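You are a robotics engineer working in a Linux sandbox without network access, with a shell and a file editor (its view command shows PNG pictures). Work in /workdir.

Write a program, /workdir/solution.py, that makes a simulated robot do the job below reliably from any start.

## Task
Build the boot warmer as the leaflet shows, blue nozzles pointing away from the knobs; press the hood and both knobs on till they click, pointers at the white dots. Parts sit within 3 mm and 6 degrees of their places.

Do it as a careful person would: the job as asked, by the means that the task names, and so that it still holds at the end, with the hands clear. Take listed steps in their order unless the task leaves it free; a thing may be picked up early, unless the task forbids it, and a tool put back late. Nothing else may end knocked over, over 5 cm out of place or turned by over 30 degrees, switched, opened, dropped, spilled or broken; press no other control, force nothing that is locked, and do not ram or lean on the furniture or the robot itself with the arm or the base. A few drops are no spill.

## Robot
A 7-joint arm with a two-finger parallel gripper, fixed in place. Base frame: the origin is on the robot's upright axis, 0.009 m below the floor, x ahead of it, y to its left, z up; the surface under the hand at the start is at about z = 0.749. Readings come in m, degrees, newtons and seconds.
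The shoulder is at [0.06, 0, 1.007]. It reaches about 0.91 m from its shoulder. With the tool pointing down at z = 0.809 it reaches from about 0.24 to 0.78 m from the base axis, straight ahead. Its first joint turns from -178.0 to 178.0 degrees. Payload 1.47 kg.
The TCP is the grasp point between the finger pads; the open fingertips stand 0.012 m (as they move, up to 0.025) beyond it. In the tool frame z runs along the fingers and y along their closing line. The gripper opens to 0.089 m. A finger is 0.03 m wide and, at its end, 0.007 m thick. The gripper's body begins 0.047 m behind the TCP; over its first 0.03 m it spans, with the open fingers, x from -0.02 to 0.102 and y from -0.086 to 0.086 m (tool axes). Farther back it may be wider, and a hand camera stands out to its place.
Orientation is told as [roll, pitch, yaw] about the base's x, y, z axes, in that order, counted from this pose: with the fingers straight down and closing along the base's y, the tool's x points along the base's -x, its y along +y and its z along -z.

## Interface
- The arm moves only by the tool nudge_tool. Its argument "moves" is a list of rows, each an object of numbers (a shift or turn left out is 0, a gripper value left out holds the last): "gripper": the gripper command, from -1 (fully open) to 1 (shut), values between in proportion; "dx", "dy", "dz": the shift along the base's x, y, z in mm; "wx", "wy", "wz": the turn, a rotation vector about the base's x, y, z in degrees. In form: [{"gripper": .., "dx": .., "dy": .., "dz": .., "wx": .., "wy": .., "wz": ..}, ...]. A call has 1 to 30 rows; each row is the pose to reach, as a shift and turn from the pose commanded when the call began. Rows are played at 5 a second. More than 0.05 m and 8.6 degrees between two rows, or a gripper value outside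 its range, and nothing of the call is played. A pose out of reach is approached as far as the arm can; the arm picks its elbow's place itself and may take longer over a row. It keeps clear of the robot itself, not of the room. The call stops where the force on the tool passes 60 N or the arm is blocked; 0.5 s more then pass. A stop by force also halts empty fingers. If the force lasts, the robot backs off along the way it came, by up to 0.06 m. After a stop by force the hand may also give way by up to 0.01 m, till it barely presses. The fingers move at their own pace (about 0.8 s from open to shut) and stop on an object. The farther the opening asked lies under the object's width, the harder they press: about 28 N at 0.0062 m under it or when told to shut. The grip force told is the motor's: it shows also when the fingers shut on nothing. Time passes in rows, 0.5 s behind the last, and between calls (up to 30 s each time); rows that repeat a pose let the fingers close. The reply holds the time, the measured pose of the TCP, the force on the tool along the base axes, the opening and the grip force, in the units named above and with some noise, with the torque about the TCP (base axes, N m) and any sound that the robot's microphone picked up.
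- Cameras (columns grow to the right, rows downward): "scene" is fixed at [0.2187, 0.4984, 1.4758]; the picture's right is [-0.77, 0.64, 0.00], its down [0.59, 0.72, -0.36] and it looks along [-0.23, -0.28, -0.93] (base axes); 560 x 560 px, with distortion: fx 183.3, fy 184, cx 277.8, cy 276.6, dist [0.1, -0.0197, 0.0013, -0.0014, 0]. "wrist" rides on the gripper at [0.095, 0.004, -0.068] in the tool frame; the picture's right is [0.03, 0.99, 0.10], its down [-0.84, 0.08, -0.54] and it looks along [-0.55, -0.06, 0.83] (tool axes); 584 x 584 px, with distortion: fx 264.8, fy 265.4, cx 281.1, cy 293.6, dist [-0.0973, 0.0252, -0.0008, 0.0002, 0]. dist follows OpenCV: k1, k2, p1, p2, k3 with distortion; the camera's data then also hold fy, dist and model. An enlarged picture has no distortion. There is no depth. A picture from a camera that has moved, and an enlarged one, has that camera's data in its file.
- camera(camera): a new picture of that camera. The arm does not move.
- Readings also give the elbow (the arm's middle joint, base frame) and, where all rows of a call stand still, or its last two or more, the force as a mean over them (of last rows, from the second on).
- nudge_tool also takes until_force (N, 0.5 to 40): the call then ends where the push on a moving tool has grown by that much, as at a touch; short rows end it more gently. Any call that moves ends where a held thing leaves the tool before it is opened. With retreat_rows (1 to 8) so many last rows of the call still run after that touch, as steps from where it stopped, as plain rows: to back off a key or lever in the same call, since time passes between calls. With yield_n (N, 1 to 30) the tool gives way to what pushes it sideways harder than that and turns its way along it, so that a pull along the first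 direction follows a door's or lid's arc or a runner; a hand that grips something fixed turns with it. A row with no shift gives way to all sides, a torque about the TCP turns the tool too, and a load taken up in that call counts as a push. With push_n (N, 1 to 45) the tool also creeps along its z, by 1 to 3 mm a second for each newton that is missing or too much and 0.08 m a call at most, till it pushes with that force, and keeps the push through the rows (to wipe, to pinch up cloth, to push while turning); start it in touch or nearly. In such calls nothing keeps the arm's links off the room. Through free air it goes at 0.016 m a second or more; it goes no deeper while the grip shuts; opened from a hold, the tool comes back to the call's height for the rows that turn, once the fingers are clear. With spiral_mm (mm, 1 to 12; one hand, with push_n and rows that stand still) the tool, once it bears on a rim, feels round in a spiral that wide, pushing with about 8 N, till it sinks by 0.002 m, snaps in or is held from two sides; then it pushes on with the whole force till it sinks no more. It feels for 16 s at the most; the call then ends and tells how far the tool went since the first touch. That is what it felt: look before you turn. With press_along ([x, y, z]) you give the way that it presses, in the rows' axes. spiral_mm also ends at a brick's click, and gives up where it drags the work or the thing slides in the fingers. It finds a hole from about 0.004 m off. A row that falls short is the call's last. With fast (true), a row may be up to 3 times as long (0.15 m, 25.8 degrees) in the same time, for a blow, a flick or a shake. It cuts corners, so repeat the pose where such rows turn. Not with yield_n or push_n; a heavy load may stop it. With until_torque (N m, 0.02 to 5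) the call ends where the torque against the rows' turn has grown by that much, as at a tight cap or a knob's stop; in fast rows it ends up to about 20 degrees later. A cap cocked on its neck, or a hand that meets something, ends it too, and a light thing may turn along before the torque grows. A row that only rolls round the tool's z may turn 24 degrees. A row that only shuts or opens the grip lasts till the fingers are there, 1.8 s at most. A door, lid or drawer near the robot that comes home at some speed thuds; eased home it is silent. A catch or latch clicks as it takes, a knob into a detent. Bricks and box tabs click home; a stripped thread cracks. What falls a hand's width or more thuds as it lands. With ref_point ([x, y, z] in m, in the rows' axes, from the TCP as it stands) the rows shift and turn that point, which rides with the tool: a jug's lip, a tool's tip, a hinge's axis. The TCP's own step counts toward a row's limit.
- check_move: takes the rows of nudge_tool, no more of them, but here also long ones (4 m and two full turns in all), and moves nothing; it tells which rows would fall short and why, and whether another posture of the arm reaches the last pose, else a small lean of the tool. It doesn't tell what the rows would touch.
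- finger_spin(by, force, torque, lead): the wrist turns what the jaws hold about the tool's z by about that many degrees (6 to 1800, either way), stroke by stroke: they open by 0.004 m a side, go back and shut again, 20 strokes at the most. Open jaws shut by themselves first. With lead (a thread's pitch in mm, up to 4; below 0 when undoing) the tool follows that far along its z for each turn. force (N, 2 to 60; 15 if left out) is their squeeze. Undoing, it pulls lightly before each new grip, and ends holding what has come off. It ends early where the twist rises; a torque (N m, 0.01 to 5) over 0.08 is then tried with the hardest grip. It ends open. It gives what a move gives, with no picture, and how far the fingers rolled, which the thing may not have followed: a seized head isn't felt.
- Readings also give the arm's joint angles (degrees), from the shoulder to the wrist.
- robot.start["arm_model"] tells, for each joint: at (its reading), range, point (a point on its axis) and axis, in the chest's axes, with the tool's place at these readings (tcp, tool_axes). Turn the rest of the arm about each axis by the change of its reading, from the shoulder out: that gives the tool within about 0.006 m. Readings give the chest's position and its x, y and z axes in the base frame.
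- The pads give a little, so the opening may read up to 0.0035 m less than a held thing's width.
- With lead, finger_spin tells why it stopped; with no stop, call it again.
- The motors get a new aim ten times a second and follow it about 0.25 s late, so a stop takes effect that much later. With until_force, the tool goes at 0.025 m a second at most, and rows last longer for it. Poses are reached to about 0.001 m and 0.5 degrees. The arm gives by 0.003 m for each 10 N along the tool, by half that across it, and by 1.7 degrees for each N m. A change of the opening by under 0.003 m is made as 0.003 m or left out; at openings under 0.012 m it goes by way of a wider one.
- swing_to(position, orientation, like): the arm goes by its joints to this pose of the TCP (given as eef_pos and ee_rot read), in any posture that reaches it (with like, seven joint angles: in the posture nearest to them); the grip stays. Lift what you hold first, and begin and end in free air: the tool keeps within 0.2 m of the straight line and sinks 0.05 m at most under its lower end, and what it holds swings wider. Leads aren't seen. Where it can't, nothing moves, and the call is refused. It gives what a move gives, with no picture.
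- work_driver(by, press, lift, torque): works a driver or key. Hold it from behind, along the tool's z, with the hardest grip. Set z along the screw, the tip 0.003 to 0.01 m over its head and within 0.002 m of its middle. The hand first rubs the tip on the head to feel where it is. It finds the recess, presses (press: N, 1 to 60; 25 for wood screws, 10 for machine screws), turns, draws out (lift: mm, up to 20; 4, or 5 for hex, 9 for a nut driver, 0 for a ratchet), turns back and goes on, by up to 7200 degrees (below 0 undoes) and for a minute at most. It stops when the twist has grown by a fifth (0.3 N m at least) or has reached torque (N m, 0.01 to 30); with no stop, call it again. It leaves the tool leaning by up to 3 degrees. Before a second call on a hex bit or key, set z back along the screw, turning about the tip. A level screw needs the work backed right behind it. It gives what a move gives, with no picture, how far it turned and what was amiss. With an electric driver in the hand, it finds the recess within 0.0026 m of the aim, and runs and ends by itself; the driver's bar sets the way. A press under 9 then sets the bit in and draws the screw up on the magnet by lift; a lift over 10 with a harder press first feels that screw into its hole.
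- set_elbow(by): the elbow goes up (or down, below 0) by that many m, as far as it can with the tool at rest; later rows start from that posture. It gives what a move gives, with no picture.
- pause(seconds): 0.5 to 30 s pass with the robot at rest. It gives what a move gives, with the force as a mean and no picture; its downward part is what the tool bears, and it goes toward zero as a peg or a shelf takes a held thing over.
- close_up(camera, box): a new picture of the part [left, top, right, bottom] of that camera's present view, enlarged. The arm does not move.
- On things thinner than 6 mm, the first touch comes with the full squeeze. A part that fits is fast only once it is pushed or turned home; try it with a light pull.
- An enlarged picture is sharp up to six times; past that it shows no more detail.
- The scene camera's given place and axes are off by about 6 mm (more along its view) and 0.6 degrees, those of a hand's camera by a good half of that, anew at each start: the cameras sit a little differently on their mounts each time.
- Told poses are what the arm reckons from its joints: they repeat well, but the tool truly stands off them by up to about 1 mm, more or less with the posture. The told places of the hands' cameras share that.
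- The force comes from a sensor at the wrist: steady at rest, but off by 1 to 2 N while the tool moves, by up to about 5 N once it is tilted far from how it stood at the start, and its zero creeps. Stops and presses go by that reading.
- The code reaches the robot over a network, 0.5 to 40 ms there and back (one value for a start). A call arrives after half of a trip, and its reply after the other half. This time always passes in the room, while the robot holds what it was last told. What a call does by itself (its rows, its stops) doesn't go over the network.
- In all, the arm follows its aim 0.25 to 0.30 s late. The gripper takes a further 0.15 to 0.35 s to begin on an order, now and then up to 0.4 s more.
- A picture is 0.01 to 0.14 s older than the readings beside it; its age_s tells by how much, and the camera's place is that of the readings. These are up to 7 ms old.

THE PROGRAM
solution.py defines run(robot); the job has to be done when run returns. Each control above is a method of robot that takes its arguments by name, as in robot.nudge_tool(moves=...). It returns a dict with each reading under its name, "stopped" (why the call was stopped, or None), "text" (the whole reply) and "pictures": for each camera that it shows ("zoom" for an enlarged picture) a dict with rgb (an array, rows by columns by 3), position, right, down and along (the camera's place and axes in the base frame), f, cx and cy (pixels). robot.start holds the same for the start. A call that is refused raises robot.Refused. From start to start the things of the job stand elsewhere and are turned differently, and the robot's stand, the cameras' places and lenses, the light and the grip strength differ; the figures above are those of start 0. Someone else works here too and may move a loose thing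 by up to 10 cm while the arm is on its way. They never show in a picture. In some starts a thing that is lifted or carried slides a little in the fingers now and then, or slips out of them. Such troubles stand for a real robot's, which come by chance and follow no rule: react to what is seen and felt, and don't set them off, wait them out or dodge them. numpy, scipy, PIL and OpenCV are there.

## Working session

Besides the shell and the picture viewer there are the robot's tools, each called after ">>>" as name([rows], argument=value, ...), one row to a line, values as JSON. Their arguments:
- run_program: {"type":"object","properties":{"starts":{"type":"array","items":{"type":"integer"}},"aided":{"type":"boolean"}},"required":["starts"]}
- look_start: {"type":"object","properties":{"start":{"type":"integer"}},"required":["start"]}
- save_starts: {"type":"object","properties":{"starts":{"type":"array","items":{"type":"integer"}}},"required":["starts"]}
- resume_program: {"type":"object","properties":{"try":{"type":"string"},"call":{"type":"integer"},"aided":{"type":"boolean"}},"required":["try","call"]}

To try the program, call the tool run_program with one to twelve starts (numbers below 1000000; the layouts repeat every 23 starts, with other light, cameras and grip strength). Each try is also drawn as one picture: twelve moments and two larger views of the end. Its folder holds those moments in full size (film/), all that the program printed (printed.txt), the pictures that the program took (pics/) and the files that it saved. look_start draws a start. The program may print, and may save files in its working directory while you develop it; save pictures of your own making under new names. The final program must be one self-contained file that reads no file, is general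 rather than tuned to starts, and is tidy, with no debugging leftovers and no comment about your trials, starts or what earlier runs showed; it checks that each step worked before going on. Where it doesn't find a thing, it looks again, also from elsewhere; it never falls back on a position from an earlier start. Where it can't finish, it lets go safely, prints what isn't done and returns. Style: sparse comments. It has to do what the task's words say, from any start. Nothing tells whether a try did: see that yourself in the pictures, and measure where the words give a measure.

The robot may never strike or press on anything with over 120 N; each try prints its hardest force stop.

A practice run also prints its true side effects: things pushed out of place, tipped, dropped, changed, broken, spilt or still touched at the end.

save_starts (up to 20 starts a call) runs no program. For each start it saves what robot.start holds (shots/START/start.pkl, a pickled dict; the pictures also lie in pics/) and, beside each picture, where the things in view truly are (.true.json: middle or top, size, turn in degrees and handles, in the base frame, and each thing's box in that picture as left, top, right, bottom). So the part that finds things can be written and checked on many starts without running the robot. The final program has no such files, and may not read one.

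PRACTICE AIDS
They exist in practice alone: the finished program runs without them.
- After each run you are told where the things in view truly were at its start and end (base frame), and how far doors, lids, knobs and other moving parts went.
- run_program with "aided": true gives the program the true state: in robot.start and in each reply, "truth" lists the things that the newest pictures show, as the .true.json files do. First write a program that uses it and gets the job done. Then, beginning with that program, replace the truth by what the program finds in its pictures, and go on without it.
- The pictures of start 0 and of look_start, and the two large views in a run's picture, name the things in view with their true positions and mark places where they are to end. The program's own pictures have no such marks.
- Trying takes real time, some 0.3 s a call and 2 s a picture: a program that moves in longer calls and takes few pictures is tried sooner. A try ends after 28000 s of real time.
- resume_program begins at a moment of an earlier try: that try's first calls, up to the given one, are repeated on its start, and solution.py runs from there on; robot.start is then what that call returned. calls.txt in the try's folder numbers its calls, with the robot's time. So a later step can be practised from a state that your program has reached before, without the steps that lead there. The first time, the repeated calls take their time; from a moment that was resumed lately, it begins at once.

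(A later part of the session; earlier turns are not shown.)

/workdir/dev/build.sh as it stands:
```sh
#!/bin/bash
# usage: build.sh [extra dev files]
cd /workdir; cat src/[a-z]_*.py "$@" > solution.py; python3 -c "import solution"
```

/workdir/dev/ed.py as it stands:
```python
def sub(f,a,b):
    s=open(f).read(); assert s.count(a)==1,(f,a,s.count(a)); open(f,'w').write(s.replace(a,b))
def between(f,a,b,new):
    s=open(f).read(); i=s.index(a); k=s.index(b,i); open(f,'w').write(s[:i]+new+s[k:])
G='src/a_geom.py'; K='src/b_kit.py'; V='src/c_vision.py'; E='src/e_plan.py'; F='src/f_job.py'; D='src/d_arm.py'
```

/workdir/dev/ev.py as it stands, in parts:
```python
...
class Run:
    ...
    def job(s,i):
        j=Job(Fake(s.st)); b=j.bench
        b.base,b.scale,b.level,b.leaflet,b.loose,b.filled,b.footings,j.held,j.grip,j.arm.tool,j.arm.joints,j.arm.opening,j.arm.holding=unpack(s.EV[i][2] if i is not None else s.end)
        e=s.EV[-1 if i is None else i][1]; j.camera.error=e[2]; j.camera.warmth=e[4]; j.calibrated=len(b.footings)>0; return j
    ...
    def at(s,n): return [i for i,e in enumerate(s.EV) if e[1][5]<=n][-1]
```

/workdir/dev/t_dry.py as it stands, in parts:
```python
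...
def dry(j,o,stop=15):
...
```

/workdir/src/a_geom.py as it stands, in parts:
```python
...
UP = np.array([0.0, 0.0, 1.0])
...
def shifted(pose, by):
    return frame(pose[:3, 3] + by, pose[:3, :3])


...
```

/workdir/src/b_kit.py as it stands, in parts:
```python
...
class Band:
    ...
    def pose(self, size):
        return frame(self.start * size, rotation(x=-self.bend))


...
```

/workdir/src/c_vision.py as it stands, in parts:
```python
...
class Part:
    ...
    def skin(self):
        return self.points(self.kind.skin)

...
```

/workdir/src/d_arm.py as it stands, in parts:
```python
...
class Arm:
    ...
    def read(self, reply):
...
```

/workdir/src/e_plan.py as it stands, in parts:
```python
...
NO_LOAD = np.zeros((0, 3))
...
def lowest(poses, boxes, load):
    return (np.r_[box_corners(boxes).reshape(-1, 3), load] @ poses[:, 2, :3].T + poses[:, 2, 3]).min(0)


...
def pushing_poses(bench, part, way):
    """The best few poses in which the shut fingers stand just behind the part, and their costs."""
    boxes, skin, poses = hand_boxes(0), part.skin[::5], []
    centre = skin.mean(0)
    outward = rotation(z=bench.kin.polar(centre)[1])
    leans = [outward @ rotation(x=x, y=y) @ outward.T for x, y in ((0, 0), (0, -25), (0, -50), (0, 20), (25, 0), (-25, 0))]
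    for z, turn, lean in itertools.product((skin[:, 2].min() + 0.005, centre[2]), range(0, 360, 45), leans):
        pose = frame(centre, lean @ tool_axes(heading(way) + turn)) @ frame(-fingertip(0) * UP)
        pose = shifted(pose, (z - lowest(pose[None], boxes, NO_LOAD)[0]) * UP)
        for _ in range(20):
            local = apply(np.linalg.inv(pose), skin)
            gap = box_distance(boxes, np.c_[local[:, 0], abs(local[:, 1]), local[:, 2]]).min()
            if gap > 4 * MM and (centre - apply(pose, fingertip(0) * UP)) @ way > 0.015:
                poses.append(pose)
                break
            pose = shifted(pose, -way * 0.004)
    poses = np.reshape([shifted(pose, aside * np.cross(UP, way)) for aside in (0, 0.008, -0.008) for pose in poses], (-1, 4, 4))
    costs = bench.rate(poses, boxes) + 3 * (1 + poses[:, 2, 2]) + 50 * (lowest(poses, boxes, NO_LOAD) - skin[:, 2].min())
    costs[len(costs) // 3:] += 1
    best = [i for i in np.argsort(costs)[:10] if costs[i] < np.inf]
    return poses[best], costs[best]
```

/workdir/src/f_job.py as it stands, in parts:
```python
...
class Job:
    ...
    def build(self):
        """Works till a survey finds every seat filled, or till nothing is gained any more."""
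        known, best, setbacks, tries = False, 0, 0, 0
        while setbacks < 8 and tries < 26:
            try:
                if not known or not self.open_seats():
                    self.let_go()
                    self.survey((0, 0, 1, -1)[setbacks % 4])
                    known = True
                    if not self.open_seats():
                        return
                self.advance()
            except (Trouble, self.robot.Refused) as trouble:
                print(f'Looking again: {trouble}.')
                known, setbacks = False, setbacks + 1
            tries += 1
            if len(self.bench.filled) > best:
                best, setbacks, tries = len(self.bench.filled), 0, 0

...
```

View /workdir/v/a.png

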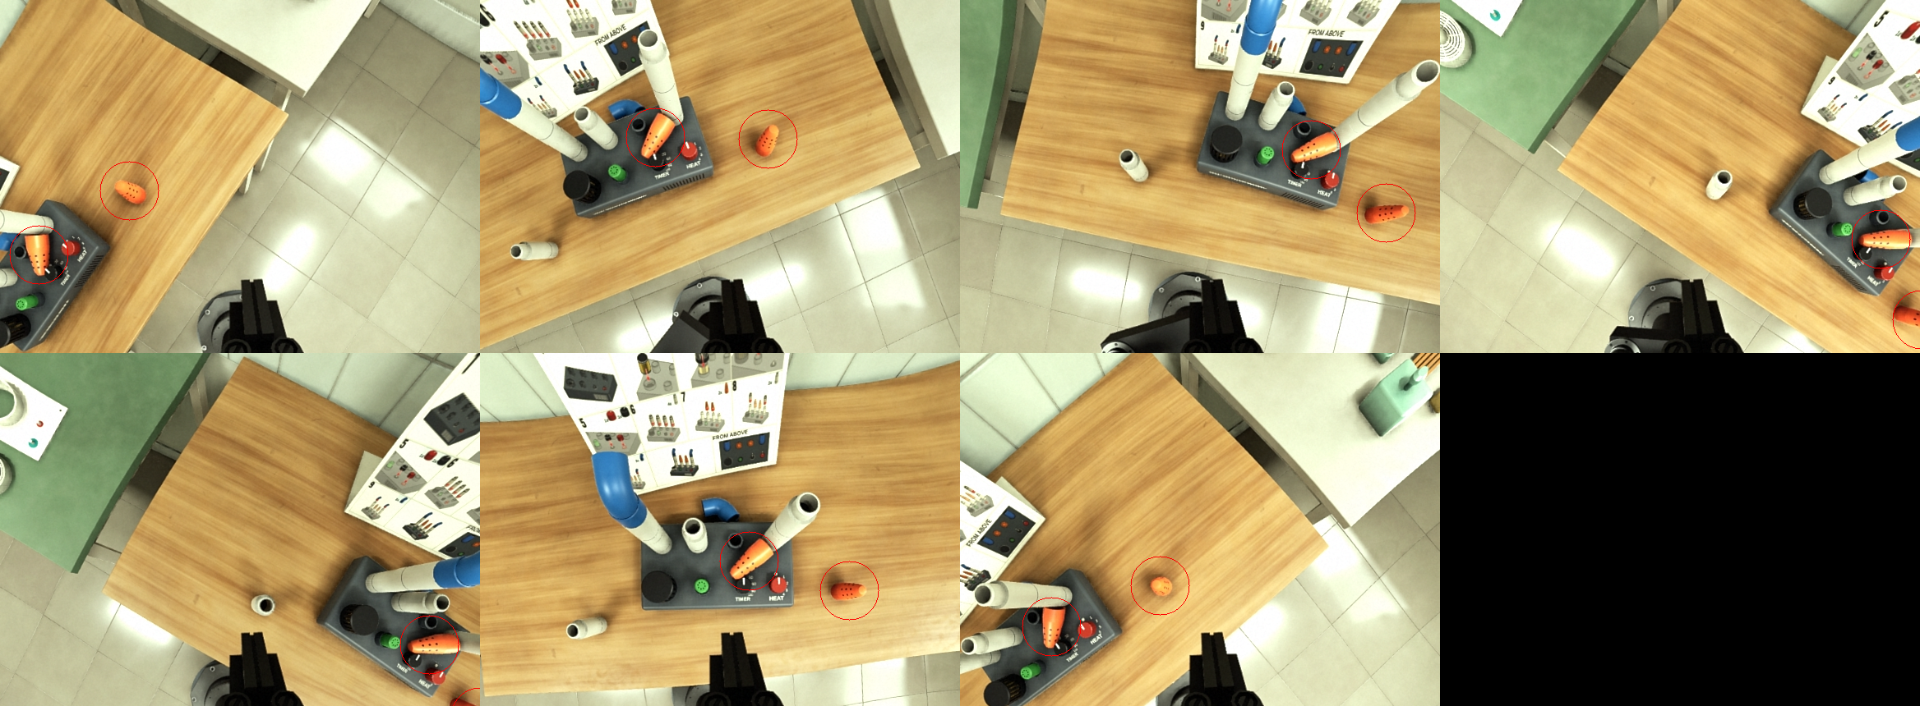

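```bash
cd /workdir && cat > /tmp/a.py <<'E'
exec(open('/workdir/dev/ev.py').read())
R=Run('031_start124')
for n in (1237,1247,1357,1508):
    j=R.job(R.at(n)); B=j.bench
    print(n,B.level,B.scale,[(p.kind.name,p.middle*1e3,round(p.tilt),p.skin[:,2].min()) for p in B.loose])
for e in R.EV:
    if 1085<e[1][5]<1230 and e[1][1].get('dist') is not None: print(e[1][5],[(x['name'][:5],x['centre'],x['tilt']) for x in e[3] if x['tilt']>3 or 'glove' in x['name']])
E
python /tmp/a.py | cut -c1-500;  grep -v '^ *$' runs/031_start124/printed.txt | sed -n '/#1083/,$p' | grep -v "False False\|choose  miss" | cut -c1-200
```

```text
1237 0.7394805304982995 1.0527895634549265 [('air pipe', array([424.72, 541.55, 852.9 ]), 34, np.float64(0.8010620473453935)), ('glove nozzle', array([447.05, 478.22, 816.27]), 98, np.float64(0.7988701439656254)), ('boot nozzle', array([485.76, 615.42, 758.93]), 96, np.float64(0.7334125781026295)), ('glove nozzle', array([599.98, 299.83, 782.12]), 0, np.float64(0.7394805304982995))]
1247 0.7394805304982995 1.0527895634549265 [('glove nozzle', array([447.05, 478.22, 816.27]), 98, np.float64(0.7988701439656254)), ('boot nozzle', array([485.76, 615.42, 758.93]), 96, np.float64(0.7334125781026295)), ('glove nozzle', array([599.98, 299.83, 782.12]), 0, np.float64(0.7394805304982995))]
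1357 0.7394814295259867 1.05279771238942 [('air pipe', array([ 89.  , 570.53, 788.38]), 0, np.float64(0.7393986929468924)), ('glove nozzle', array([600.49, 300.53, 782.13]), 0, np.float64(0.7394897074769265)), ('air pipe', array([388.46, 570.3 , 848.62]), 0, np.float64(0.7996208394728743)), ('glove nozzle', array([446.83, 478.31, 816.23]), 97, np.float64(0.7986627075190238))]
1508 0.73948289167259 1.0528113183734715 [('air pipe', array([ 89.07, 570.53, 788.4 ]), 0, np.float64(0.7394197657293564)), ('glove nozzle', array([600.44, 300.52, 782.12]), 0, np.float64(0.7394800615040671))]
1088 [('air p', [0.384, 0.575, 0.85], 9), ('air p', [0.424, 0.542, 0.852], 34), ('glove', [0.375, 0.584, 0.921], 9), ('glove', [0.447, 0.479, 0.816], 98), ('boot ', [0.473, 0.617, 0.759], 97)]
1093 [('air p', [0.384, 0.575, 0.85], 9), ('air p', [0.424, 0.542, 0.852], 34), ('glove', [0.375, 0.584, 0.921], 9), ('glove', [0.447, 0.479, 0.816], 98), ('boot ', [0.473, 0.617, 0.759], 97)]
1098 [('air p', [0.384, 0.575, 0.85], 9), ('air p', [0.424, 0.542, 0.852], 34), ('glove', [0.375, 0.584, 0.921], 9), ('glove', [0.447, 0.479, 0.816], 98), ('boot ', [0.473, 0.617, 0.759], 97)]
1103 [('air p', [0.384, 0.575, 0.85], 9), ('air p', [0.424, 0.542, 0.852], 34), ('glove', [0.375, 0.584, 0.921], 9), ('glove', [0.447, 0.479, 0.816], 98), ('boot ', [0.473, 0.617, 0.759], 97)]
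1108 [('air p', [0.384, 0.575, 0.85], 9), ('air p', [0.424, 0.542, 0.852], 34), ('glove', [0.375, 0.584, 0.921], 9), ('glove', [0.447, 0.479, 0.816], 98), ('boot ', [0.473, 0.617, 0.759], 97)]
1113 [('air p', [0.384, 0.575, 0.85], 9), ('air p', [0.424, 0.542, 0.852], 34), ('glove', [0.375, 0.584, 0.921], 9), ('glove', [0.447, 0.479, 0.816], 98), ('boot ', [0.473, 0.617, 0.759], 97)]
1118 [('air p', [0.384, 0.575, 0.85], 9), ('air p', [0.424, 0.542, 0.852], 34), ('glove', [0.375, 0.584, 0.921], 9), ('glove', [0.447, 0.479, 0.816], 98), ('boot ', [0.473, 0.617, 0.759], 97)]
    #1083 t1701 {} p[ 442.6  518.  1064.9] F[ 0.1 -0.2  0.8] o51.3 heard: thud
FORCED air pipe [ 37.  44. 240.]
  put_down #1083 at [449.82 527.37 847.39] tilt 0 [1s]
Looking again: D.
  let_go #1083 None [0s]
  adopt_base #1118 True base [394.22 513.15 739.48] yaw -34.5 s 1.0528 err [-4.06  2.59 -5.72 -0.14  0.11  0.19] n7 [6s]
  review #1148 bo0.88/4 ai0.78/-0 gl!0.17/-0 gl!0.23/-0 ai!0.28/-0 ai!0.30/-0 ti0.72/-1 he0.80/-1 sc0.70/-0 fi0.88/0 [2s]
  choose pi~0.44 miss ['air pipe'] next air pi0.35
  choose pi0.48 miss ['air pipe'] next 
  choose pi~0.78 miss ['air pipe'] next 
  confirm #1179 air pipe True at [424.72 541.55 852.9 ] tilt 34 m0.76 [1s]
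  choose pi~0.44 miss ['air pipe'] next air pi0.35
  choose gl~0.82 miss ['glove nozzle'] next 
  confirm #1194 glove nozzle True at [447.05 478.22 816.27] tilt 98 m0.76 [0s]
  choose gl0.78 miss ['glove nozzle'] next 
  confirm #1209 glove nozzle True at [375.94 582.84 921.17] tilt 9 m0.86 [0s]
  choose bo0.41 miss ['boot nozzle'] next 
  choose bo~0.48 miss ['boot nozzle'] next 
  confirm #1214 boot nozzle True at [485.76 615.42 758.93] tilt 96 m0.53 [0s]
  locate_parts #1214 loose 4 filled 10 [344s]
  next_part #1214 == glove nozzle r0.66 b62 tilt 30 t1951 [4s]
  inspect #1219 [ 0.64 -0.94  0.53  0.09 -0.16 -1.07] m0.86 [0s]
  measure_grip #1228 [ 1.04  0.32 -1.12  0.03 -0.53 -0.06] m0.80 [2s]
  put_down #1232 at [599.98 299.83 782.12] tilt 0 [2s]
  next_part #1232 == air pipe r0.65 b56 tilt 30 t1990 [5s]
  inspect #1237 [ 0.6   0.4  -0.25 -0.16 -0.2   0.22] m0.88 [0s]
  measure_grip #1247 [-0.84  0.41  0.61 -0.3  -0.17  0.69] m0.80 [2s]
  put_down #1251 at [ 89.94 570.23 788.44] tilt 0 [3s]
  shove #1261 None [2s]
Looking again: the glove nozzle had to be pushed into the open.
  let_go #1261 None [0s]
  adopt_base #1296 True base [394.09 513.03 739.48] yaw -34.5 s 1.0528 err [-4.06  2.59 -5.72 -0.14  0.11  0.19] n7 [3s]
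  review #1296 bo0.89/3 ai0.77/-0 ti0.74/-1 he0.79/-1 sc0.73/0 fi0.86/0 [0s]
  choose pi0.86 gl0.77 miss ['air pipe', 'glove nozzle', 'boot nozzle'] next boot n0.43 air pi0.42 boot n0.38 boot n0.37 boot n0.36
  choose pi0.42 miss ['air pipe'] next boot n0.43
  choose pi0.87 miss ['air pipe'] next air pi0.37
  confirm #1311 air pipe True at [388.46 570.3  848.62] tilt 0 m0.75 [0s]
  choose gl~0.82 miss ['glove nozzle'] next glove 0.33
  confirm #1326 glove nozzle True at [446.83 478.31 816.23] tilt 97 m0.78 [0s]
  choose bo0.43 miss ['boot nozzle'] next air pi0.42 boot n0.38 boot n0.37 boot n0.36
  choose bo~0.43 miss ['boot nozzle'] next 
  choose bo~0.41 miss ['boot nozzle'] next 
  locate_parts #1341 loose 4 filled 10 [94s]
  measure_seated #1357 air pipe [0.78 1.48 0.  ] tilt 0.2 m0.83 [0s]
  shove #1365 None [1s]
Looking again: the glove nozzle had to be pushed into the open.
  let_go #1365 None [0s]
  adopt_base #1401 True base [393.97 513.22 739.48] yaw -34.4 s 1.0528 err [-4.06  2.59 -5.72 -0.14  0.11  0.19] n7 [4s]
  review #1401 ai0.86/-0 bo0.91/2 ai0.75/0 ti0.75/-1 he0.78/-3 sc0.68/0 fi0.86/0 [1s]
  choose pi0.84 gl0.76 miss ['glove nozzle', 'boot nozzle'] next boot n0.57 air pi0.45 boot n0.40 boot n0.40 boot n0.36
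  choose gl~0.82 miss ['glove nozzle'] next 
  confirm #1416 glove nozzle True at [446.92 478.16 816.27] tilt 97 m0.70 [0s]
  choose bo0.57 miss ['boot nozzle'] next 
  choose bo~0.66 miss ['boot nozzle'] next 
  confirm #1421 boot nozzle True at [485.5  616.45 756.99] tilt 96 m0.67 [1s]
  locate_parts #1421 loose 4 filled 11 [20s]
  shove #1429 None [0s]
Looking again: the glove nozzle had to be pushed into the open.
  let_go #1429 None [0s]
  adopt_base #1464 True base [394.   513.16 739.48] yaw -34.5 s 1.0528 err [-4.06  2.59 -5.72 -0.14  0.11  0.19] n7 [4s]
  review #1464 ai0.86/-0 bo0.84/2 ai0.77/0 ti0.72/-1 he0.81/-0 sc0.71/-0 fi0.90/-0 [0s]
  choose pi0.88 gl0.78 miss ['glove nozzle', 'boot nozzle'] next boot n0.43 boot n0.42 boot n0.41 boot n0.37
  choose gl~0.50 miss ['glove nozzle'] next glove 0.35
  choose gl~0.46 miss ['glove nozzle'] next 
  choose bo0.42 bo0.43 miss [] next 
  locate_parts #1502 loose 2 filled 11 [83s]
  next_part #1502 == air pipe r0.57 b87 tilt 20 t2532 [2s]
  inspect #1508 [-0.3  -0.26  0.18 -0.06  0.04  0.05] m0.88 [0s]
FORCED air pipe [-282.  -45.   52.]
Looking again: D.
  let_go #1514 None [0s]
END filled 11 calls 1518 t 2587 cpu 1154 | worst [222.21  93.99   3.  ] air pipe [73.9   0.01 -0.  ] glove nozzle [108.14 -93.99  -0.  ] glove nozzle [ 49.16 -93. | fingers missed timer knob; D; D; D;
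```

```bash
cd /workdir && python - <<'E'
exec(open('dev/ed.py').read())
sub(E,"pose = shifted(pose, (z - lowest(pose[None], boxes, NO_LOAD)[0]) * UP)","pose = shifted(pose, (z - lowest(pose[None], fingers, NO_LOAD)[0]) * UP)")
sub(E,"50 * (lowest(poses, boxes, NO_LOAD) - skin[:, 2].min())","50 * (lowest(poses, fingers, NO_LOAD) - skin[:, 2].min())")
sub(E,"    centre = skin.mean(0)\n    outward","    fingers, centre = boxes[:2], skin.mean(0)\n    outward")
E
cat src/d_arm.py; dev/build.sh dev/dbg.py;  export OMP_NUM_THREADS=1 OPENBLAS_NUM_THREADS=1
cat > /tmp/a.py <<'E'
exec(open('/workdir/dev/t_dry.py').read())
R=Run('031_start124'); j=R.job(R.at(1421)); o=[]; dry(j,o); print(len(j.bench.filled),*o)
E
python /tmp/a.py
```

```text
# ---------------------------------------------------------------- the arm

FULL_OPENING = 0.0888
FINGER_PLAY = 0.011     # opening beyond a part's width, to take it or let it go
PAD_LENGTH = 0.038
PAD_HALF_WIDTH = 0.015
PALM = 0.047
EYE = np.array([0.095, 0.004, -0.068])  # about where the camera sits on the tool
MAST = np.array([-0.10, 0.17, 0.0])     # the post on the robot's own stand
BESIDE_MAST = 98.0                      # how far the first joint may turn towards it


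class Trouble(Exception):
    """A step went wrong; the job goes on after a fresh look."""


class NoWay(Trouble):
    pass


def fingertip(opening):
    """How far the fingertips stand beyond the TCP; they swing forward as they close."""
    return np.sqrt(0.055 ** 2 - (opening / 2 - 0.009) ** 2) - 0.030


def hand_boxes(opening, closed=None):
    """Boxes round the +y half of the hand, for all openings from this one down to closed."""
    closed = opening if closed is None else closed
    inner, a = closed / 2 / MM, opening / 2 / MM
    tip = fingertip(closed) / MM
    knuckle = 54 + 0.75 * a
    return MM * np.array([
        [(-15.5, inner, tip - 42), (15.5, a + 7, tip)],
        [(-9, inner + 2, tip - 44), (9, a + 14, tip - 10)],
        [(-14, inner + 4, tip - 54), (14, a + 23, tip - 42)],
        [(-14, min(inner + 4, 17), tip - 68), (14, a + 35, tip - 54)],
        [(-8, 20, -90), (8, knuckle, -33 - 0.45 * inner)],
        [(-24, 0, -80), (24, 53, -47)],
        [(-38, 0, -200), (38, 55, -80)],
        [(-58, 0, -126), (-30, 30, -80)],
        [(70, 0, -104), (122, 24, -60)],
        [(30, 0, -132), (80, 12, -88)]])


def box_distance(boxes, points):
    outside = np.maximum(boxes[:, 0] - points[:, None], points[:, None] - boxes[:, 1])
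    return np.linalg.norm(np.maximum(outside, 0), axis=2) + np.minimum(outside.max(2), 0)


def box_corners(boxes):
    """Corners of each box and of its mirror image in y."""
    pick = grid((0, 1), (0, 1), (0, 1)).astype(bool)
    corners = np.where(pick, boxes[:, None, 1], boxes[:, None, 0])
    return np.concatenate([corners, corners * (1, -1, 1)])


def tool_axes(facing, lean=0.0):
    """Fingers down and the camera looking towards facing; the fingers lean that way too."""
    return rotation(z=facing) @ rotation(y=-lean) @ DOWN_AXES


class Kinematics:
    def __init__(self, start):
        model = start['arm_model']
        chest = frame(start['chest position'], np.transpose(start['chest axes']))
        self.zero = np.array(model['at'])
        self.limits = np.array(model['range']) + (8, -8)
        self.limits[3, 0] = 38
        self.points = apply(chest, model['point'])
        self.axes = unit(np.array(model['axis']) @ chest[:3, :3].T)
        self.tool = chest @ frame(model['tcp'], np.transpose(model['tool_axes']))
        self.shoulder = self.points[1]

    def polar(self, points):
        flat = (points - self.shoulder)[..., :2]
        return np.linalg.norm(flat, axis=-1), heading(flat)

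    def point_at(self, radius, bearing, z):
        return np.r_[self.shoulder[:2], z] + radius * rotation(z=bearing)[:, 0]

    def forward(self, joints):
        """Tool poses, joint points and joint axes for rows of joint angles."""
        chain = np.tile(np.eye(4), (len(joints), 1, 1))
        link = chain.copy()
        points, axes = [], []
        for point, axis, angle in zip(self.points, self.axes, np.radians(joints - self.zero).T):
            points.append(chain[:, :3, :3] @ point + chain[:, :3, 3])
            axes.append(chain[:, :3, :3] @ axis)
            link[:, :3, :3] = Rotation.from_rotvec(angle[:, None] * axis).as_matrix()
            link[:, :3, 3] = point - link[:, :3, :3] @ point
            chain = chain @ link
        return chain @ self.tool, np.stack(points, 1), np.stack(axes, 1)

    def solve(self, poses):
        """Elbow-up joint angles for the poses, and how awkward they are (inf: out of reach)."""
        poses = np.reshape(poses, (-1, 4, 4))
        _, bearing = self.polar(poses[:, :3, 3] - 0.25 * poses[:, :3, 2])
        joints = np.tile([0.0, 5, 0, 115, 0, 60, 0], (len(poses), 1))
        joints[:, 0] = bearing
        joints[:, 6] = wrap(bearing - heading(poses[:, :3, 1]) - 90)
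        freedom = np.tile([1, 1, 0.03, 1, 1, 1, 1], (len(poses), 1))
        miss = np.ones(len(poses))
        for _ in range(30):
            busy = miss > 1e-4
            if not busy.any():
                break
            now, points, axes = self.forward(joints[busy])
            turn = Rotation.from_matrix(poses[busy, :3, :3] @ now[:, :3, :3].transpose(0, 2, 1)).as_rotvec()
            error = np.c_[poses[busy, :3, 3] - now[:, :3, 3], 0.3 * turn]
            miss[busy] = np.linalg.norm(error, axis=1)
            slope = np.concatenate([np.cross(axes, now[:, None, :3, 3] - points), 0.3 * axes], 2)
            weighted = slope * freedom[busy, :, None]
            normal = slope.transpose(0, 2, 1) @ weighted + 2e-5 * np.eye(6)
            step = np.degrees(weighted @ np.linalg.solve(normal, error[..., None]))[..., 0]
            joints[busy] += step / np.maximum(1, abs(step).max(1, keepdims=True) / 25)
            freedom[joints[:, 0] > BESIDE_MAST, :3] = (0, 1, 1)
            joints[:, 0] = np.minimum(joints[:, 0], BESIDE_MAST)
            joints[:, 3] = np.maximum(joints[:, 3], 30)
        joints[:, 6] = wrap(joints[:, 6])
        spare = np.minimum(joints - self.limits[:, 0], self.limits[:, 1] - joints).min(1)
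        strain = (np.maximum(0, 1 - spare / 20) + np.maximum(0, abs(joints[:, 4]) - 45) / 45
                  + (1 - joints[:, 5] / 15).clip(0, 1) / 2 + np.maximum(0, bearing - BESIDE_MAST + 6) / 5)
        return joints, np.where((miss < 1e-3) & (spare > 0) & (abs(joints[:, [2, 4]]) < (50, 115)).all(1), strain, np.inf)

    def reachable(self, poses):
        return [(pose, joints) for pose, joints, strain in zip(poses, *self.solve(poses)) if np.isfinite(strain)]


class Arm:
    """Motion, gripper and readings."""

    def __init__(self, robot):
        self.robot = robot
        self.kin = Kinematics(robot.start)
        self.holding = False
        self.clicked = False
        self.pops = 0           # how often a catch was heard to come open
        self.opening = FULL_OPENING
        self.read(robot.start)

    def read(self, reply):
        self.tool = frame(reply['eef_pos'], Rotation.from_euler('xyz', reply['ee_rot'], degrees=True).as_matrix() @ DOWN_AXES)
        self.joints = np.array(reply['joint angles'])
        self.force = np.array(reply.get('mean force', reply['force']))
        before, self.opening = self.opening, reply['opening']
        self.stopped = reply['stopped']
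        heard = str(reply.get('heard'))
        self.clicked = 'snap' in heard or 'click' in heard or (self.clicked and 'pop' not in heard)
        self.pops += 'pop' in heard
        if self.holding and (self.opening < 0.012 or 'left the tool' in reply['text']):
            self.set_opening(before + FINGER_PLAY)
            self.rest()
            raise Trouble('the part slipped out of the fingers')
        if self.holding and abs(self.opening - before) > 0.0015:
            raise Trouble('the part shifted in the fingers')

    def row(self, pose):
        values = np.r_[(pose[:3, 3] - self.tool[:3, 3]) / MM, turn_between(self.tool, pose)]
        return dict(zip(('dx', 'dy', 'dz', 'wx', 'wy', 'wz'), values.tolist()))

    def shift(self, by):
        self.nudge([self.row(shifted(self.tool, by))])

    def nudge(self, rows, **options):
        self.read(self.robot.nudge_tool(moves=rows, **options))

    def follow(self, poses, step=0.045, **options):
        """Goes through the poses on straight lines; False if it was stopped."""
        path = [self.tool]
        for pose in poses:
            start, turn = path[-1], turn_between(path[-1], pose)
            count = int(max(distance(start, pose) / step, np.linalg.norm(turn) / 7.8)) + 1
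            path += [frame(start[:3, 3] + t * (pose - start)[:3, 3], rotation(*turn * t) @ start[:3, :3])
                     for t in np.arange(1, count + 1) / count]
        path = path[1:]
        while path:
            leg = list(itertools.takewhile(lambda p: np.linalg.norm(turn_between(self.tool, p)) < 120, path[:30]))
            self.nudge([self.row(pose) for pose in leg], **options)
            if self.stopped or distance(self.tool, leg[-1]) > 0.012:
                return False
            path = path[len(leg):]
        return True

    def move(self, pose, step=0.03, **options):
        for _ in range(3):
            self.follow([pose], step, **options)
            if self.stopped:
                raise Trouble('the arm was stopped')
            if distance(self.tool, pose) < 0.002 and np.linalg.norm(turn_between(self.tool, pose)) < 1:
                return
        raise Trouble('the arm did not get there')

    def settle(self, pose, point=(0, 0, 0), tolerance=0.25 * MM):
        """Trims the pose until this point of the tool stands where it would in that pose."""
        for _ in range(4):
            error = apply(pose, point) - apply(self.tool, point)
            if np.linalg.norm(error[:2]) < tolerance and abs(error[2]) < 3 * tolerance:
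                return
            self.shift(error)

    def press(self, idle, depth, most, enough):
        """Pushes straight down step by step, giving way sideways, till enough(push) or a limit; then eases off.

        idle is the force reading without contact. Returns the last push.
        """
        aim, floor = self.tool[:3, 3], self.tool[2, 3] - depth
        push = self.force - idle
        for _ in range(50):
            if enough(push[2]) or np.linalg.norm(push) > most or self.tool[2, 3] < floor:
                break
            step = np.r_[0.25 * push[:2], -min(most / 15, 1.8)] * MM
            self.shift(step)
            if self.stopped:
                return most
            aim, push = aim + step, self.force - idle
        self.nudge([self.row(shifted(self.tool, (self.tool[:3, 3] - aim) * share)) for share in (0.3, 0.6, 1)])
        return push[2]

    def swing(self, joints):
        pose = self.kin.forward(joints[None])[0][0]
        angles = Rotation.from_matrix(pose[:3, :3] @ DOWN_AXES).as_euler('xyz', degrees=True)
        try:
            self.read(self.robot.swing_to(position=pose[:3, 3].tolist(), orientation=angles.tolist(), like=joints.tolist()))
        except self.robot.Refused:
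            self.follow(self.kin.forward(spaced(self.joints, joints, 12)[1:])[0])

    def rest(self):
        self.nudge([{'dz': 0}] * 2)

    def set_opening(self, opening):
        self.holding = False
        if abs(opening - self.opening) > 0.0015:
            self.nudge([{'gripper': float(np.clip(1 - 2 * opening / FULL_OPENING, -1, 1))}])


class HandCamera:
    def __init__(self, robot, arm):
        picture = robot.start['pictures']['wrist']
        self.robot, self.arm = robot, arm
        self.lens = Lens(picture)
        self.mount = np.linalg.inv(arm.tool) @ camera_pose(picture)
        self.error = np.eye(4)
        self.warmth = 0.7

    def look(self, points=None):
        """A new view: the whole picture, or enlarged round these points."""
        if points is None:
            picture = self.robot.camera(camera='wrist')['pictures']['wrist']
        else:
            pixels = self.lens.project(apply(np.linalg.inv(self.arm.tool @ self.mount @ self.error), points))
            half = np.clip(np.ptp(pixels, axis=0).max() / 2 + 20, 50, self.lens.size.min() / 2 - 2)
            middle = np.clip((pixels.min(0) + pixels.max(0)) / 2, half, self.lens.size - half)
            box = np.r_[middle - half, middle + half].astype(int).tolist()
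            picture = self.robot.close_up(camera='wrist', box=box)['pictures']['zoom']
        return View(picture, self.error, apply(self.arm.tool, box_corners(hand_boxes(self.arm.opening)[:6])), self.warmth)

    def aimed_at(self, target, facing, lean, distance):
        """The tool pose from which the target shows just clear of the fingers."""
        axes = tool_axes(facing, lean)
        return frame(target - axes @ apply(self.mount, (0, -0.15 * distance, distance)), axes)


14 pi>0.3 gl>1.4 gl1.5 NOPART
```

```bash
cd /workdir; export OMP_NUM_THREADS=1 OPENBLAS_NUM_THREADS=1
cat > /tmp/a.py <<'E'
exec(open('/workdir/dev/t_dry.py').read())
R=Run('031_start124'); j=R.job(R.at(1421)); print([p.kind.name for p in j.bench.loose])
j=R.job(R.at(1237)); o=[]; dry(j,o); print(len(j.bench.filled),*o)
E
(timeout 500 python dev/t_fall.py 21 200 bo gl pi > /tmp/f1.txt 2>&1 &); python /tmp/a.py; timeout 400 python dev/t_fall.py 22 200 > /tmp/f2.txt 2>&1; cat /tmp/f1.txt /tmp/f2.txt | cut -c1-150
```

```text
['air pipe', 'glove nozzle', 'glove nozzle']
11 pi>0.3 PUSH gl>2.7 NOPART
m2L90 pi11 tilt90 r0.62 b65 ax-45 gap2: pi>0.5 8s
m2L90 gl9 tilt96 r0.51 b50 ax126 gap2: gl>0.6 8s
m2L46 gl10 tilt96 r0.52 b57 ax127 gap2: pi>0.5 gl>3.4 gl2.1 40s
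m2L78 gl9 tilt96 r0.53 b56 ax-175 gap3: PUSH 24s
m0L67 pi7 tilt90 r0.61 b80 ax169 gap2: 6s
m0L102 pi6 tilt90 r0.41 b32 ax26 gap2: pi>0.7 8s
m1L62 pi7 tilt90 r0.74 b17 ax161 gap2: 6s
m2L68 pi11 tilt90 r0.50 b45 ax9 gap1: gl>1.1 pi>0.5 gl>1.1 PUSH pi1.3 126s
m1L46 pi12 tilt90 r0.65 b69 ax-105 gap5: PUSH pi>1.3 35s
m0L76 pi7 tilt90 r0.37 b47 ax-173 gap5: 5s
m0L98 pi6 tilt90 r0.51 b78 ax114 gap2: pi3.5 1s
m1L97 gl9 tilt96 r0.46 b53 ax-131 gap3: gl>1.0 7s
m2L83 gl10 tilt96 r0.60 b-47 ax63 gap1: gl>1.1 pi>0.5 pi>0.3 PUSH gl>1.1 gl2.0 116s
m0L67 pi5 tilt90 r0.43 b52 ax161 gap7: pi2.8 1s
m2L78 pi6 tilt90 r0.64 b44 ax133 gap1: 1s
m2L85 pi5 tilt90 r0.50 b-12 ax9 gap2: pi>0.7 7s
m2L71 pi8 tilt90 r0.41 b2 ax121 gap1: pi1.6 1s
m0L87 bo13 tilt61 r0.76 b-1 ax126 gap4: 5s
m1L60 pi5 tilt90 r0.64 b-23 ax160 gap3: pi>1.6 8s
m2L74 pi5 tilt90 r0.45 b13 ax-174 gap3: bo>0.7 PUSH 23s
m2L99 ho1 tilt90 r0.60 b69 ax-121 gap3: ho1.4 1s
m2L86 bo14 tilt92 r0.55 b48 ax-137 gap1: pi>0.3 pi>0.6 bo>1.4 70s
m2L89 ho1 tilt90 r0.42 b-9 ax178 gap4: ho1.5 1s
m1L95 bo13 tilt92 r0.80 b65 ax80 gap3: 3s
m2L93 ho1 tilt90 r0.54 b38 ax-17 gap0: 1s
m0L74 bo13 tilt92 r0.68 b24 ax-45 gap4: bo1.6 5s
m2L89 gl10 tilt96 r0.44 b-5 ax133 gap2: pi>0.6 gl>1.7 gl1.6 38s
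m0L88 sc2 tilt90 r0.73 b38 ax155 gap5: sc>2.7 sc2.3 5s
m1L77 pi5 tilt90 r0.43 b59 ax72 gap3: 6s
m0L71 pi11 tilt90 r0.45 b-20 ax-65 gap5: 1s
m2L88 gl10 tilt96 r0.57 b32 ax138 gap2: pi>0.6 gl>1.2 gl1.9 37s
m2L79 pi12 tilt90 r0.52 b33 ax62 gap1: pi>0.8 7s
m1L95 bo14 tilt92 r0.55 b43 ax-167 gap2: bo>0.8 5s
m2L100 fi0 tilt90 r0.53 b60 ax152 gap2: fi>1.4 2s
m1L77 pi6 tilt90 r0.37 b44 ax1 gap6: 6s
m2L77 pi12 tilt90 r0.46 b55 ax-23 gap1: pi>0.4 7s
m1L91 ti3 tilt180 r0.75 b44 ax105 gap6: 3s
m0L65 he4 tilt90 r0.59 b1 ax37 gap3: bo>0.6 he>2.6 16s
m0L80 pi5 tilt90 r0.65 b73 ax-75 gap3: pi>0.7 7s
m1L68 ho1 tilt90 r0.38 b31 ax-56 gap5: PUSH ho>0.8 26s
m1L65 ti3 tilt180 r0.56 b17 ax-45 gap4: ti>1.2 8s
m2L76 sc2 tilt90 r0.66 b69 ax-27 gap3: sc>1.2 sc1.4 5s
m2L49 bo14 tilt92 r0.65 b49 ax-159 gap3: bo>0.6 2s
m0L71 sc2 tilt90 r0.36 b-12 ax18 gap3: bo>1.4 sc>1.3 sc1.7 18s
m1L95 pi5 tilt90 r0.70 b64 ax-103 gap4: 5s
m2L93 gl9 tilt96 r0.54 b38 ax-106 gap2: PUSH 27s
m2L88 pi11 tilt90 r0.51 b33 ax17 gap3: pi>0.5 8s
m1L67 bo14 tilt92 r0.77 b76 ax-2 gap3: bo>0.6 bo1.4 6s
m0L92 bo13 tilt92 r0.60 b45 ax161 gap3: bo>0.8 6s
```

```bash
cd /workdir && sed -i 's/while setbacks < 8 and tries < 26/while setbacks < 10 and tries < 28/' src/f_job.py && dev/build.sh && cat src/a_geom.py && sed -n '1,60p;146,210p' src/b_kit.py && python - <<'E'
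import ast,re,collections
s=open('/workdir/solution.py').read(); t=ast.parse(s)
words=collections.Counter(re.findall(r'\w+',s))
defs=[n.name for n in ast.walk(t) if isinstance(n,(ast.FunctionDef,ast.ClassDef))]+[x.id for n in t.body if isinstance(n,ast.Assign) for x in ast.walk(n.targets[0]) if isinstance(x,ast.Name)]+[(a.asname or a.name) for n in t.body if isinstance(n,(ast.Import,ast.ImportFrom)) for a in n.names]
loads={n.id for n in ast.walk(t) if isinstance(n,ast.Name) and isinstance(n.ctx,ast.Load)}|{n.attr for n in ast.walk(t) if isinstance(n,ast.Attribute) and isinstance(n.ctx,ast.Load)}
print('unused',[d for d in defs if d not in loads], [n.attr for n in ast.walk(t) if isinstance(n,ast.Attribute) and isinstance(n.ctx,ast.Store) and n.attr not in loads])
for f in ast.walk(t):
    if isinstance(f,ast.FunctionDef):
        st={n.id for n in ast.walk(f) if isinstance(n,ast.Name) and isinstance(n.ctx,ast.Store)}|{a.arg for a in f.args.args}
        ld={n.id for n in ast.walk(f) if isinstance(n,ast.Name) and isinstance(n.ctx,ast.Load)}
        u=st-ld-{'_','self'}
        if u: print(f.name,u)
L=[len(l) for l in s.split('\n')]; print(len(L),max(L),[(k,sum(l>k for l in L)) for k in (100,120,130,135)])
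E
```

```text
"""Assembles the boot warmer.

The kit's parts are found by fitting their outlines to the pictures. Each one is picked with a
grip planned for reach and clearance, measured in the hand, seated by feel and checked by eye.
"""
import contextlib
import itertools

import cv2
import numpy as np
from scipy.spatial import ConvexHull, KDTree
from scipy.spatial.distance import cdist
from scipy.spatial.transform import Rotation

MM = 1e-3
UP = np.array([0.0, 0.0, 1.0])
DOWN_AXES = np.diag([-1.0, 1.0, -1.0])


# ---------------------------------------------------------------- geometry

def frame(origin=(0, 0, 0), axes=None):
    pose = np.eye(4)
    pose[:3, 3] = origin
    if axes is not None:
        pose[:3, :3] = axes
    return pose


def rotation(x=0.0, y=0.0, z=0.0):
    return cv2.Rodrigues(np.radians([x, y, z], dtype=float))[0]


def turn_between(start, end):
    return Rotation.from_matrix(end[:3, :3] @ start[:3, :3].T).as_rotvec(degrees=True)


def upright(origin, yaw=0.0):
    return frame(origin, rotation(z=yaw))


def offset(six):
    """Pose from a shift in mm and a turn in degrees."""
    return frame(np.asarray(six[:3]) * MM, rotation(*six[3:6]))


def shifted(pose, by):
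    return frame(pose[:3, 3] + by, pose[:3, :3])


def apply(pose, points):
    return np.asarray(points) @ pose[:3, :3].T + pose[:3, 3]


def unit(vectors):
    return vectors / (np.linalg.norm(vectors, axis=-1, keepdims=True) + 1e-12)


def wrap(angle):
    return (angle + 180.0) % 360.0 - 180.0


def heading(vector):
    return np.degrees(np.arctan2(vector[..., 1], vector[..., 0]))


def angle_between(a, b):
    return np.degrees(np.arccos(np.clip(unit(a) @ unit(b), -1, 1)))


def distance(a, b):
    return np.linalg.norm(a[:3, 3] - b[:3, 3])


def spaced(start, end, step):
    length = np.linalg.norm(np.subtract(end, start))
    return np.linspace(start, end, int(np.ceil(length / step)) + 1)


def grid(*axes):
    return np.stack(np.meshgrid(*axes, indexing='ij'), -1).reshape(-1, len(axes)).astype(float)


def spokes(count):
    angles = np.arange(count) * 2 * np.pi / count
    return np.c_[np.cos(angles), np.sin(angles), np.zeros(count)]


# ---------------------------------------------------------------- the kit (mm, before scaling)

def lathe(*profile):
    """Slices (centre, axis, radius, slope) of a body with this (radius, height) profile."""
    slices = []
    for (r0, z0), (r1, z1) in zip(profile, profile[1:]):
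        if z1 > z0:
            slope = (r1 - r0) / (z1 - z0)
            slices += [(0, 0, z, 0, 0, 1, r, slope) for r, z in spaced((r0, z0), (r1, z1), 2.0)]
    return slices


def elbow(radius, foot, knee, bend, angle, mouth):
    """Slices of a tube that rises, bends towards +y and runs on straight."""
    slices = lathe((radius, foot), (radius, knee))
    for a in np.radians(np.linspace(0, angle, 20)[1:]):
        centre = np.array([0, bend * (1 - np.cos(a)), knee + bend * np.sin(a)])
        axis = np.array([0, np.sin(a), np.cos(a)])
        slices.append((*centre, *axis, radius, 0))
    return slices + [(*(centre + axis * t), *axis, radius, 0) for t in np.linspace(0, mouth, 9)[1:]]


def circle(radius, z, x=0.0, y=0.0, axis=UP):
    across = spokes(int(np.clip(radius * 3, 16, 60))) @ np.array([(1, 0, 0), np.cross(axis, (1, 0, 0)), axis])
    return np.c_[across * radius + (x, y, z), np.cross(axis, across)]


def line(start, end, step):
    points = spaced(start, end, step)
    return np.c_[points, np.tile(unit(points[-1] - points[0]), (len(points), 1))]


class Shape:
    """A body of round slices and boxes, with the edges that show on it."""

    def __init__(self, slices, edges, boxes=()):
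        self.slices = slices = np.array(slices, float).reshape(-1, 8)
        self.centres, self.axes = slices[:, :3], slices[:, 3:6]
        self.radii, self.slopes = slices[:, 6], slices[:, 7]
        self.sides = np.cross(self.axes, (1, 0, 0))
        self.edges = np.vstack(edges)
        self.boxes = np.array(boxes, float).reshape(-1, 2, 3)

    def hides(self, points, eye, margin=-0.12):
        rays = eye - points
        level = (self.centres * self.axes).sum(1) - points @ self.axes.T
        t = level / (rays @ self.axes.T + 1e-9)
        miss = np.linalg.norm(points[:, None] + t[..., None] * rays[:, None] - self.centres, axis=2)
        hidden = ((t > 1e-3) & (t < 1) & (miss < self.radii + margin)).any(1)
        return hidden | boxes_hide(self.boxes, points, eye, margin)

    def outline(self, eye):
        """Points and tangents of the edges that can be seen from eye."""
        to_eye = eye - self.centres
        a, b = to_eye[:, 0], (to_eye * self.sides).sum(1)
        cosine = (self.radii + self.slopes * (to_eye * self.axes).sum(1)) / (np.hypot(a, b) + 1e-9)
        found = [self.edges]
        for sign in (1, -1):
            phi = np.arctan2(b, a) + sign * np.arccos(np.clip(cosine, -1, 1))
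            out = np.cos(phi)[:, None] * (1, 0, 0) + np.sin(phi)[:, None] * self.sides
SPIGOTS = (-105, -35, 35, 105)

# The leaflet's steps; each is a list of (kind, seat on the base).
STEPS = [
    [(FILTER, (-105, -42, DECK))],
    [(HOOD, (-105, -42, DECK))],
    [(CARTRIDGE, (-28, -42, DECK))],
    [(TIMER, (48, -42, DECK)), (HEAT, (113, -42, DECK))],
    [(PIPE, (x, 42, DECK)) for x in SPIGOTS],
    [(GLOVE, (x, 42, DECK + PIPE_STEP)) for x in SPIGOTS[1:3]],
    [(PIPE, (x, 42, DECK + PIPE_STEP)) for x in SPIGOTS[::3]],
    [(BOOT, (x, 42, DECK + 2 * PIPE_STEP)) for x in SPIGOTS[::3]],
]
SEATS = [seat for step in STEPS for seat in step]
FIRST_PIPES = STEPS[4]

# Round things on the deck: x, y, outer radius, top.
BOSSES = [(x, 42, 14.6, 74) for x in SPIGOTS] + [(-105, -42, 24, 68), (-28, -42, 16, 70), (48, -42, 3, 68), (113, -42, 3, 68)]


def assembly(seats=(), casing=False):
    """The shape of the base with these seats filled; the casing's rounded edges only serve to find it."""
    edges = [circle(11.35, 74, x, 42) for x in SPIGOTS]
    edges += [circle(14.85, 56, -105, -42), circle(20.55, 65.8, -105, -42), circle(12.5, 69.3, -28, -42)]
    for x in (48, 113):
        edges += [circle(11.9, 56.3, x, -42), circle(3.03, 56.45, x, -20), circle(3.03, 66.6, x, -42)]
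    if casing:
        corners = np.array([(-1, -1), (1, -1), (1, 1), (-1, 1)]) * (147.8, 82.8)
        edges += [line((*a, z), (*b, z), 5.0)[2:-2] for a, b in zip(corners, np.roll(corners, 1, 0)) for z in (1.5, 53.4)]
    edges += [kind.shape.edges + np.r_[place, np.zeros(3)] for kind, place in seats]
    slices = [(x, y, z, 0, 0, 1, r, 1e3) for x, y, r, top in BOSSES[6:] for z in range(57, top - 2)]
    slices += [kind.shape.slices + np.r_[place, np.zeros(5)] for kind, place in seats]
    return Shape(np.vstack(slices), edges, [[(-147.8, -82.8, 1.5), (147.8, 82.8, 53.4)]])


BASE = assembly(casing=True)
RED_DISC = np.array([113, -42, DECK])
BASE_SKIN = np.vstack(
    [grid(np.linspace(-150, 150, 39), np.linspace(-85, 85, 23), [DECK]),
     grid(np.linspace(-150, 150, 39), [-85, 85], [8, 24, 40]), grid([-150, 150], np.linspace(-85, 85, 23), [8, 24, 40])]
    + [spokes(16) * r + (x, y, z) for x, y, r, top in BOSSES for z in (top - 6, top)])


def on_leaflet(across, up):
    """A point of the leaning sheet, from fractions of its width and height."""
    return np.stack([(across - 0.5) * 408, up * 144, 3 + up * 249], -1)


def make_leaflet():
    rules = [(0, 0, 1, 0), (0, 1, 1, 1), (0, 0, 0, 1), (1, 0, 1, 1), (0.26, 0.03, 0.26, 0.9), (0.5, 0.32, 0.5, 0.9),
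             (0.74, 0.32, 0.74, 0.9), (0.02, 0.32, 0.98, 0.32), (0.02, 0.61, 0.98, 0.61)]
    panel = [(0.657, 0.04, 0.943, 0.04), (0.657, 0.267, 0.943, 0.267), (0.657, 0.04, 0.657, 0.267), (0.943, 0.04, 0.943, 0.267)]
    return Shape([], [line(on_leaflet(*r[:2]), on_leaflet(*r[2:]), step) for group, step in ((rules, 16), (panel, 6)) for r in group])


LEAFLET = make_leaflet()
LEAFLET_FACE = on_leaflet(*grid(np.linspace(0, 1, 30), np.linspace(0, 1, 22)).T)
LEAFLET_SKIN = np.vstack([LEAFLET_FACE * 1.04 - (0, 10, 0), LEAFLET_FACE[::3] * (1.04, -0.6, 1.04) + (0, 236, 0)])


unused ['run', '__init__', '__init__', '__init__', '__init__', '__init__', '__init__', '__init__', '__init__', '__init__', '__init__', '__init__', '__init__'] []
spot_base {'count'}
2106 143 [(100, 210), (120, 51), (130, 10), (135, 3)]
```

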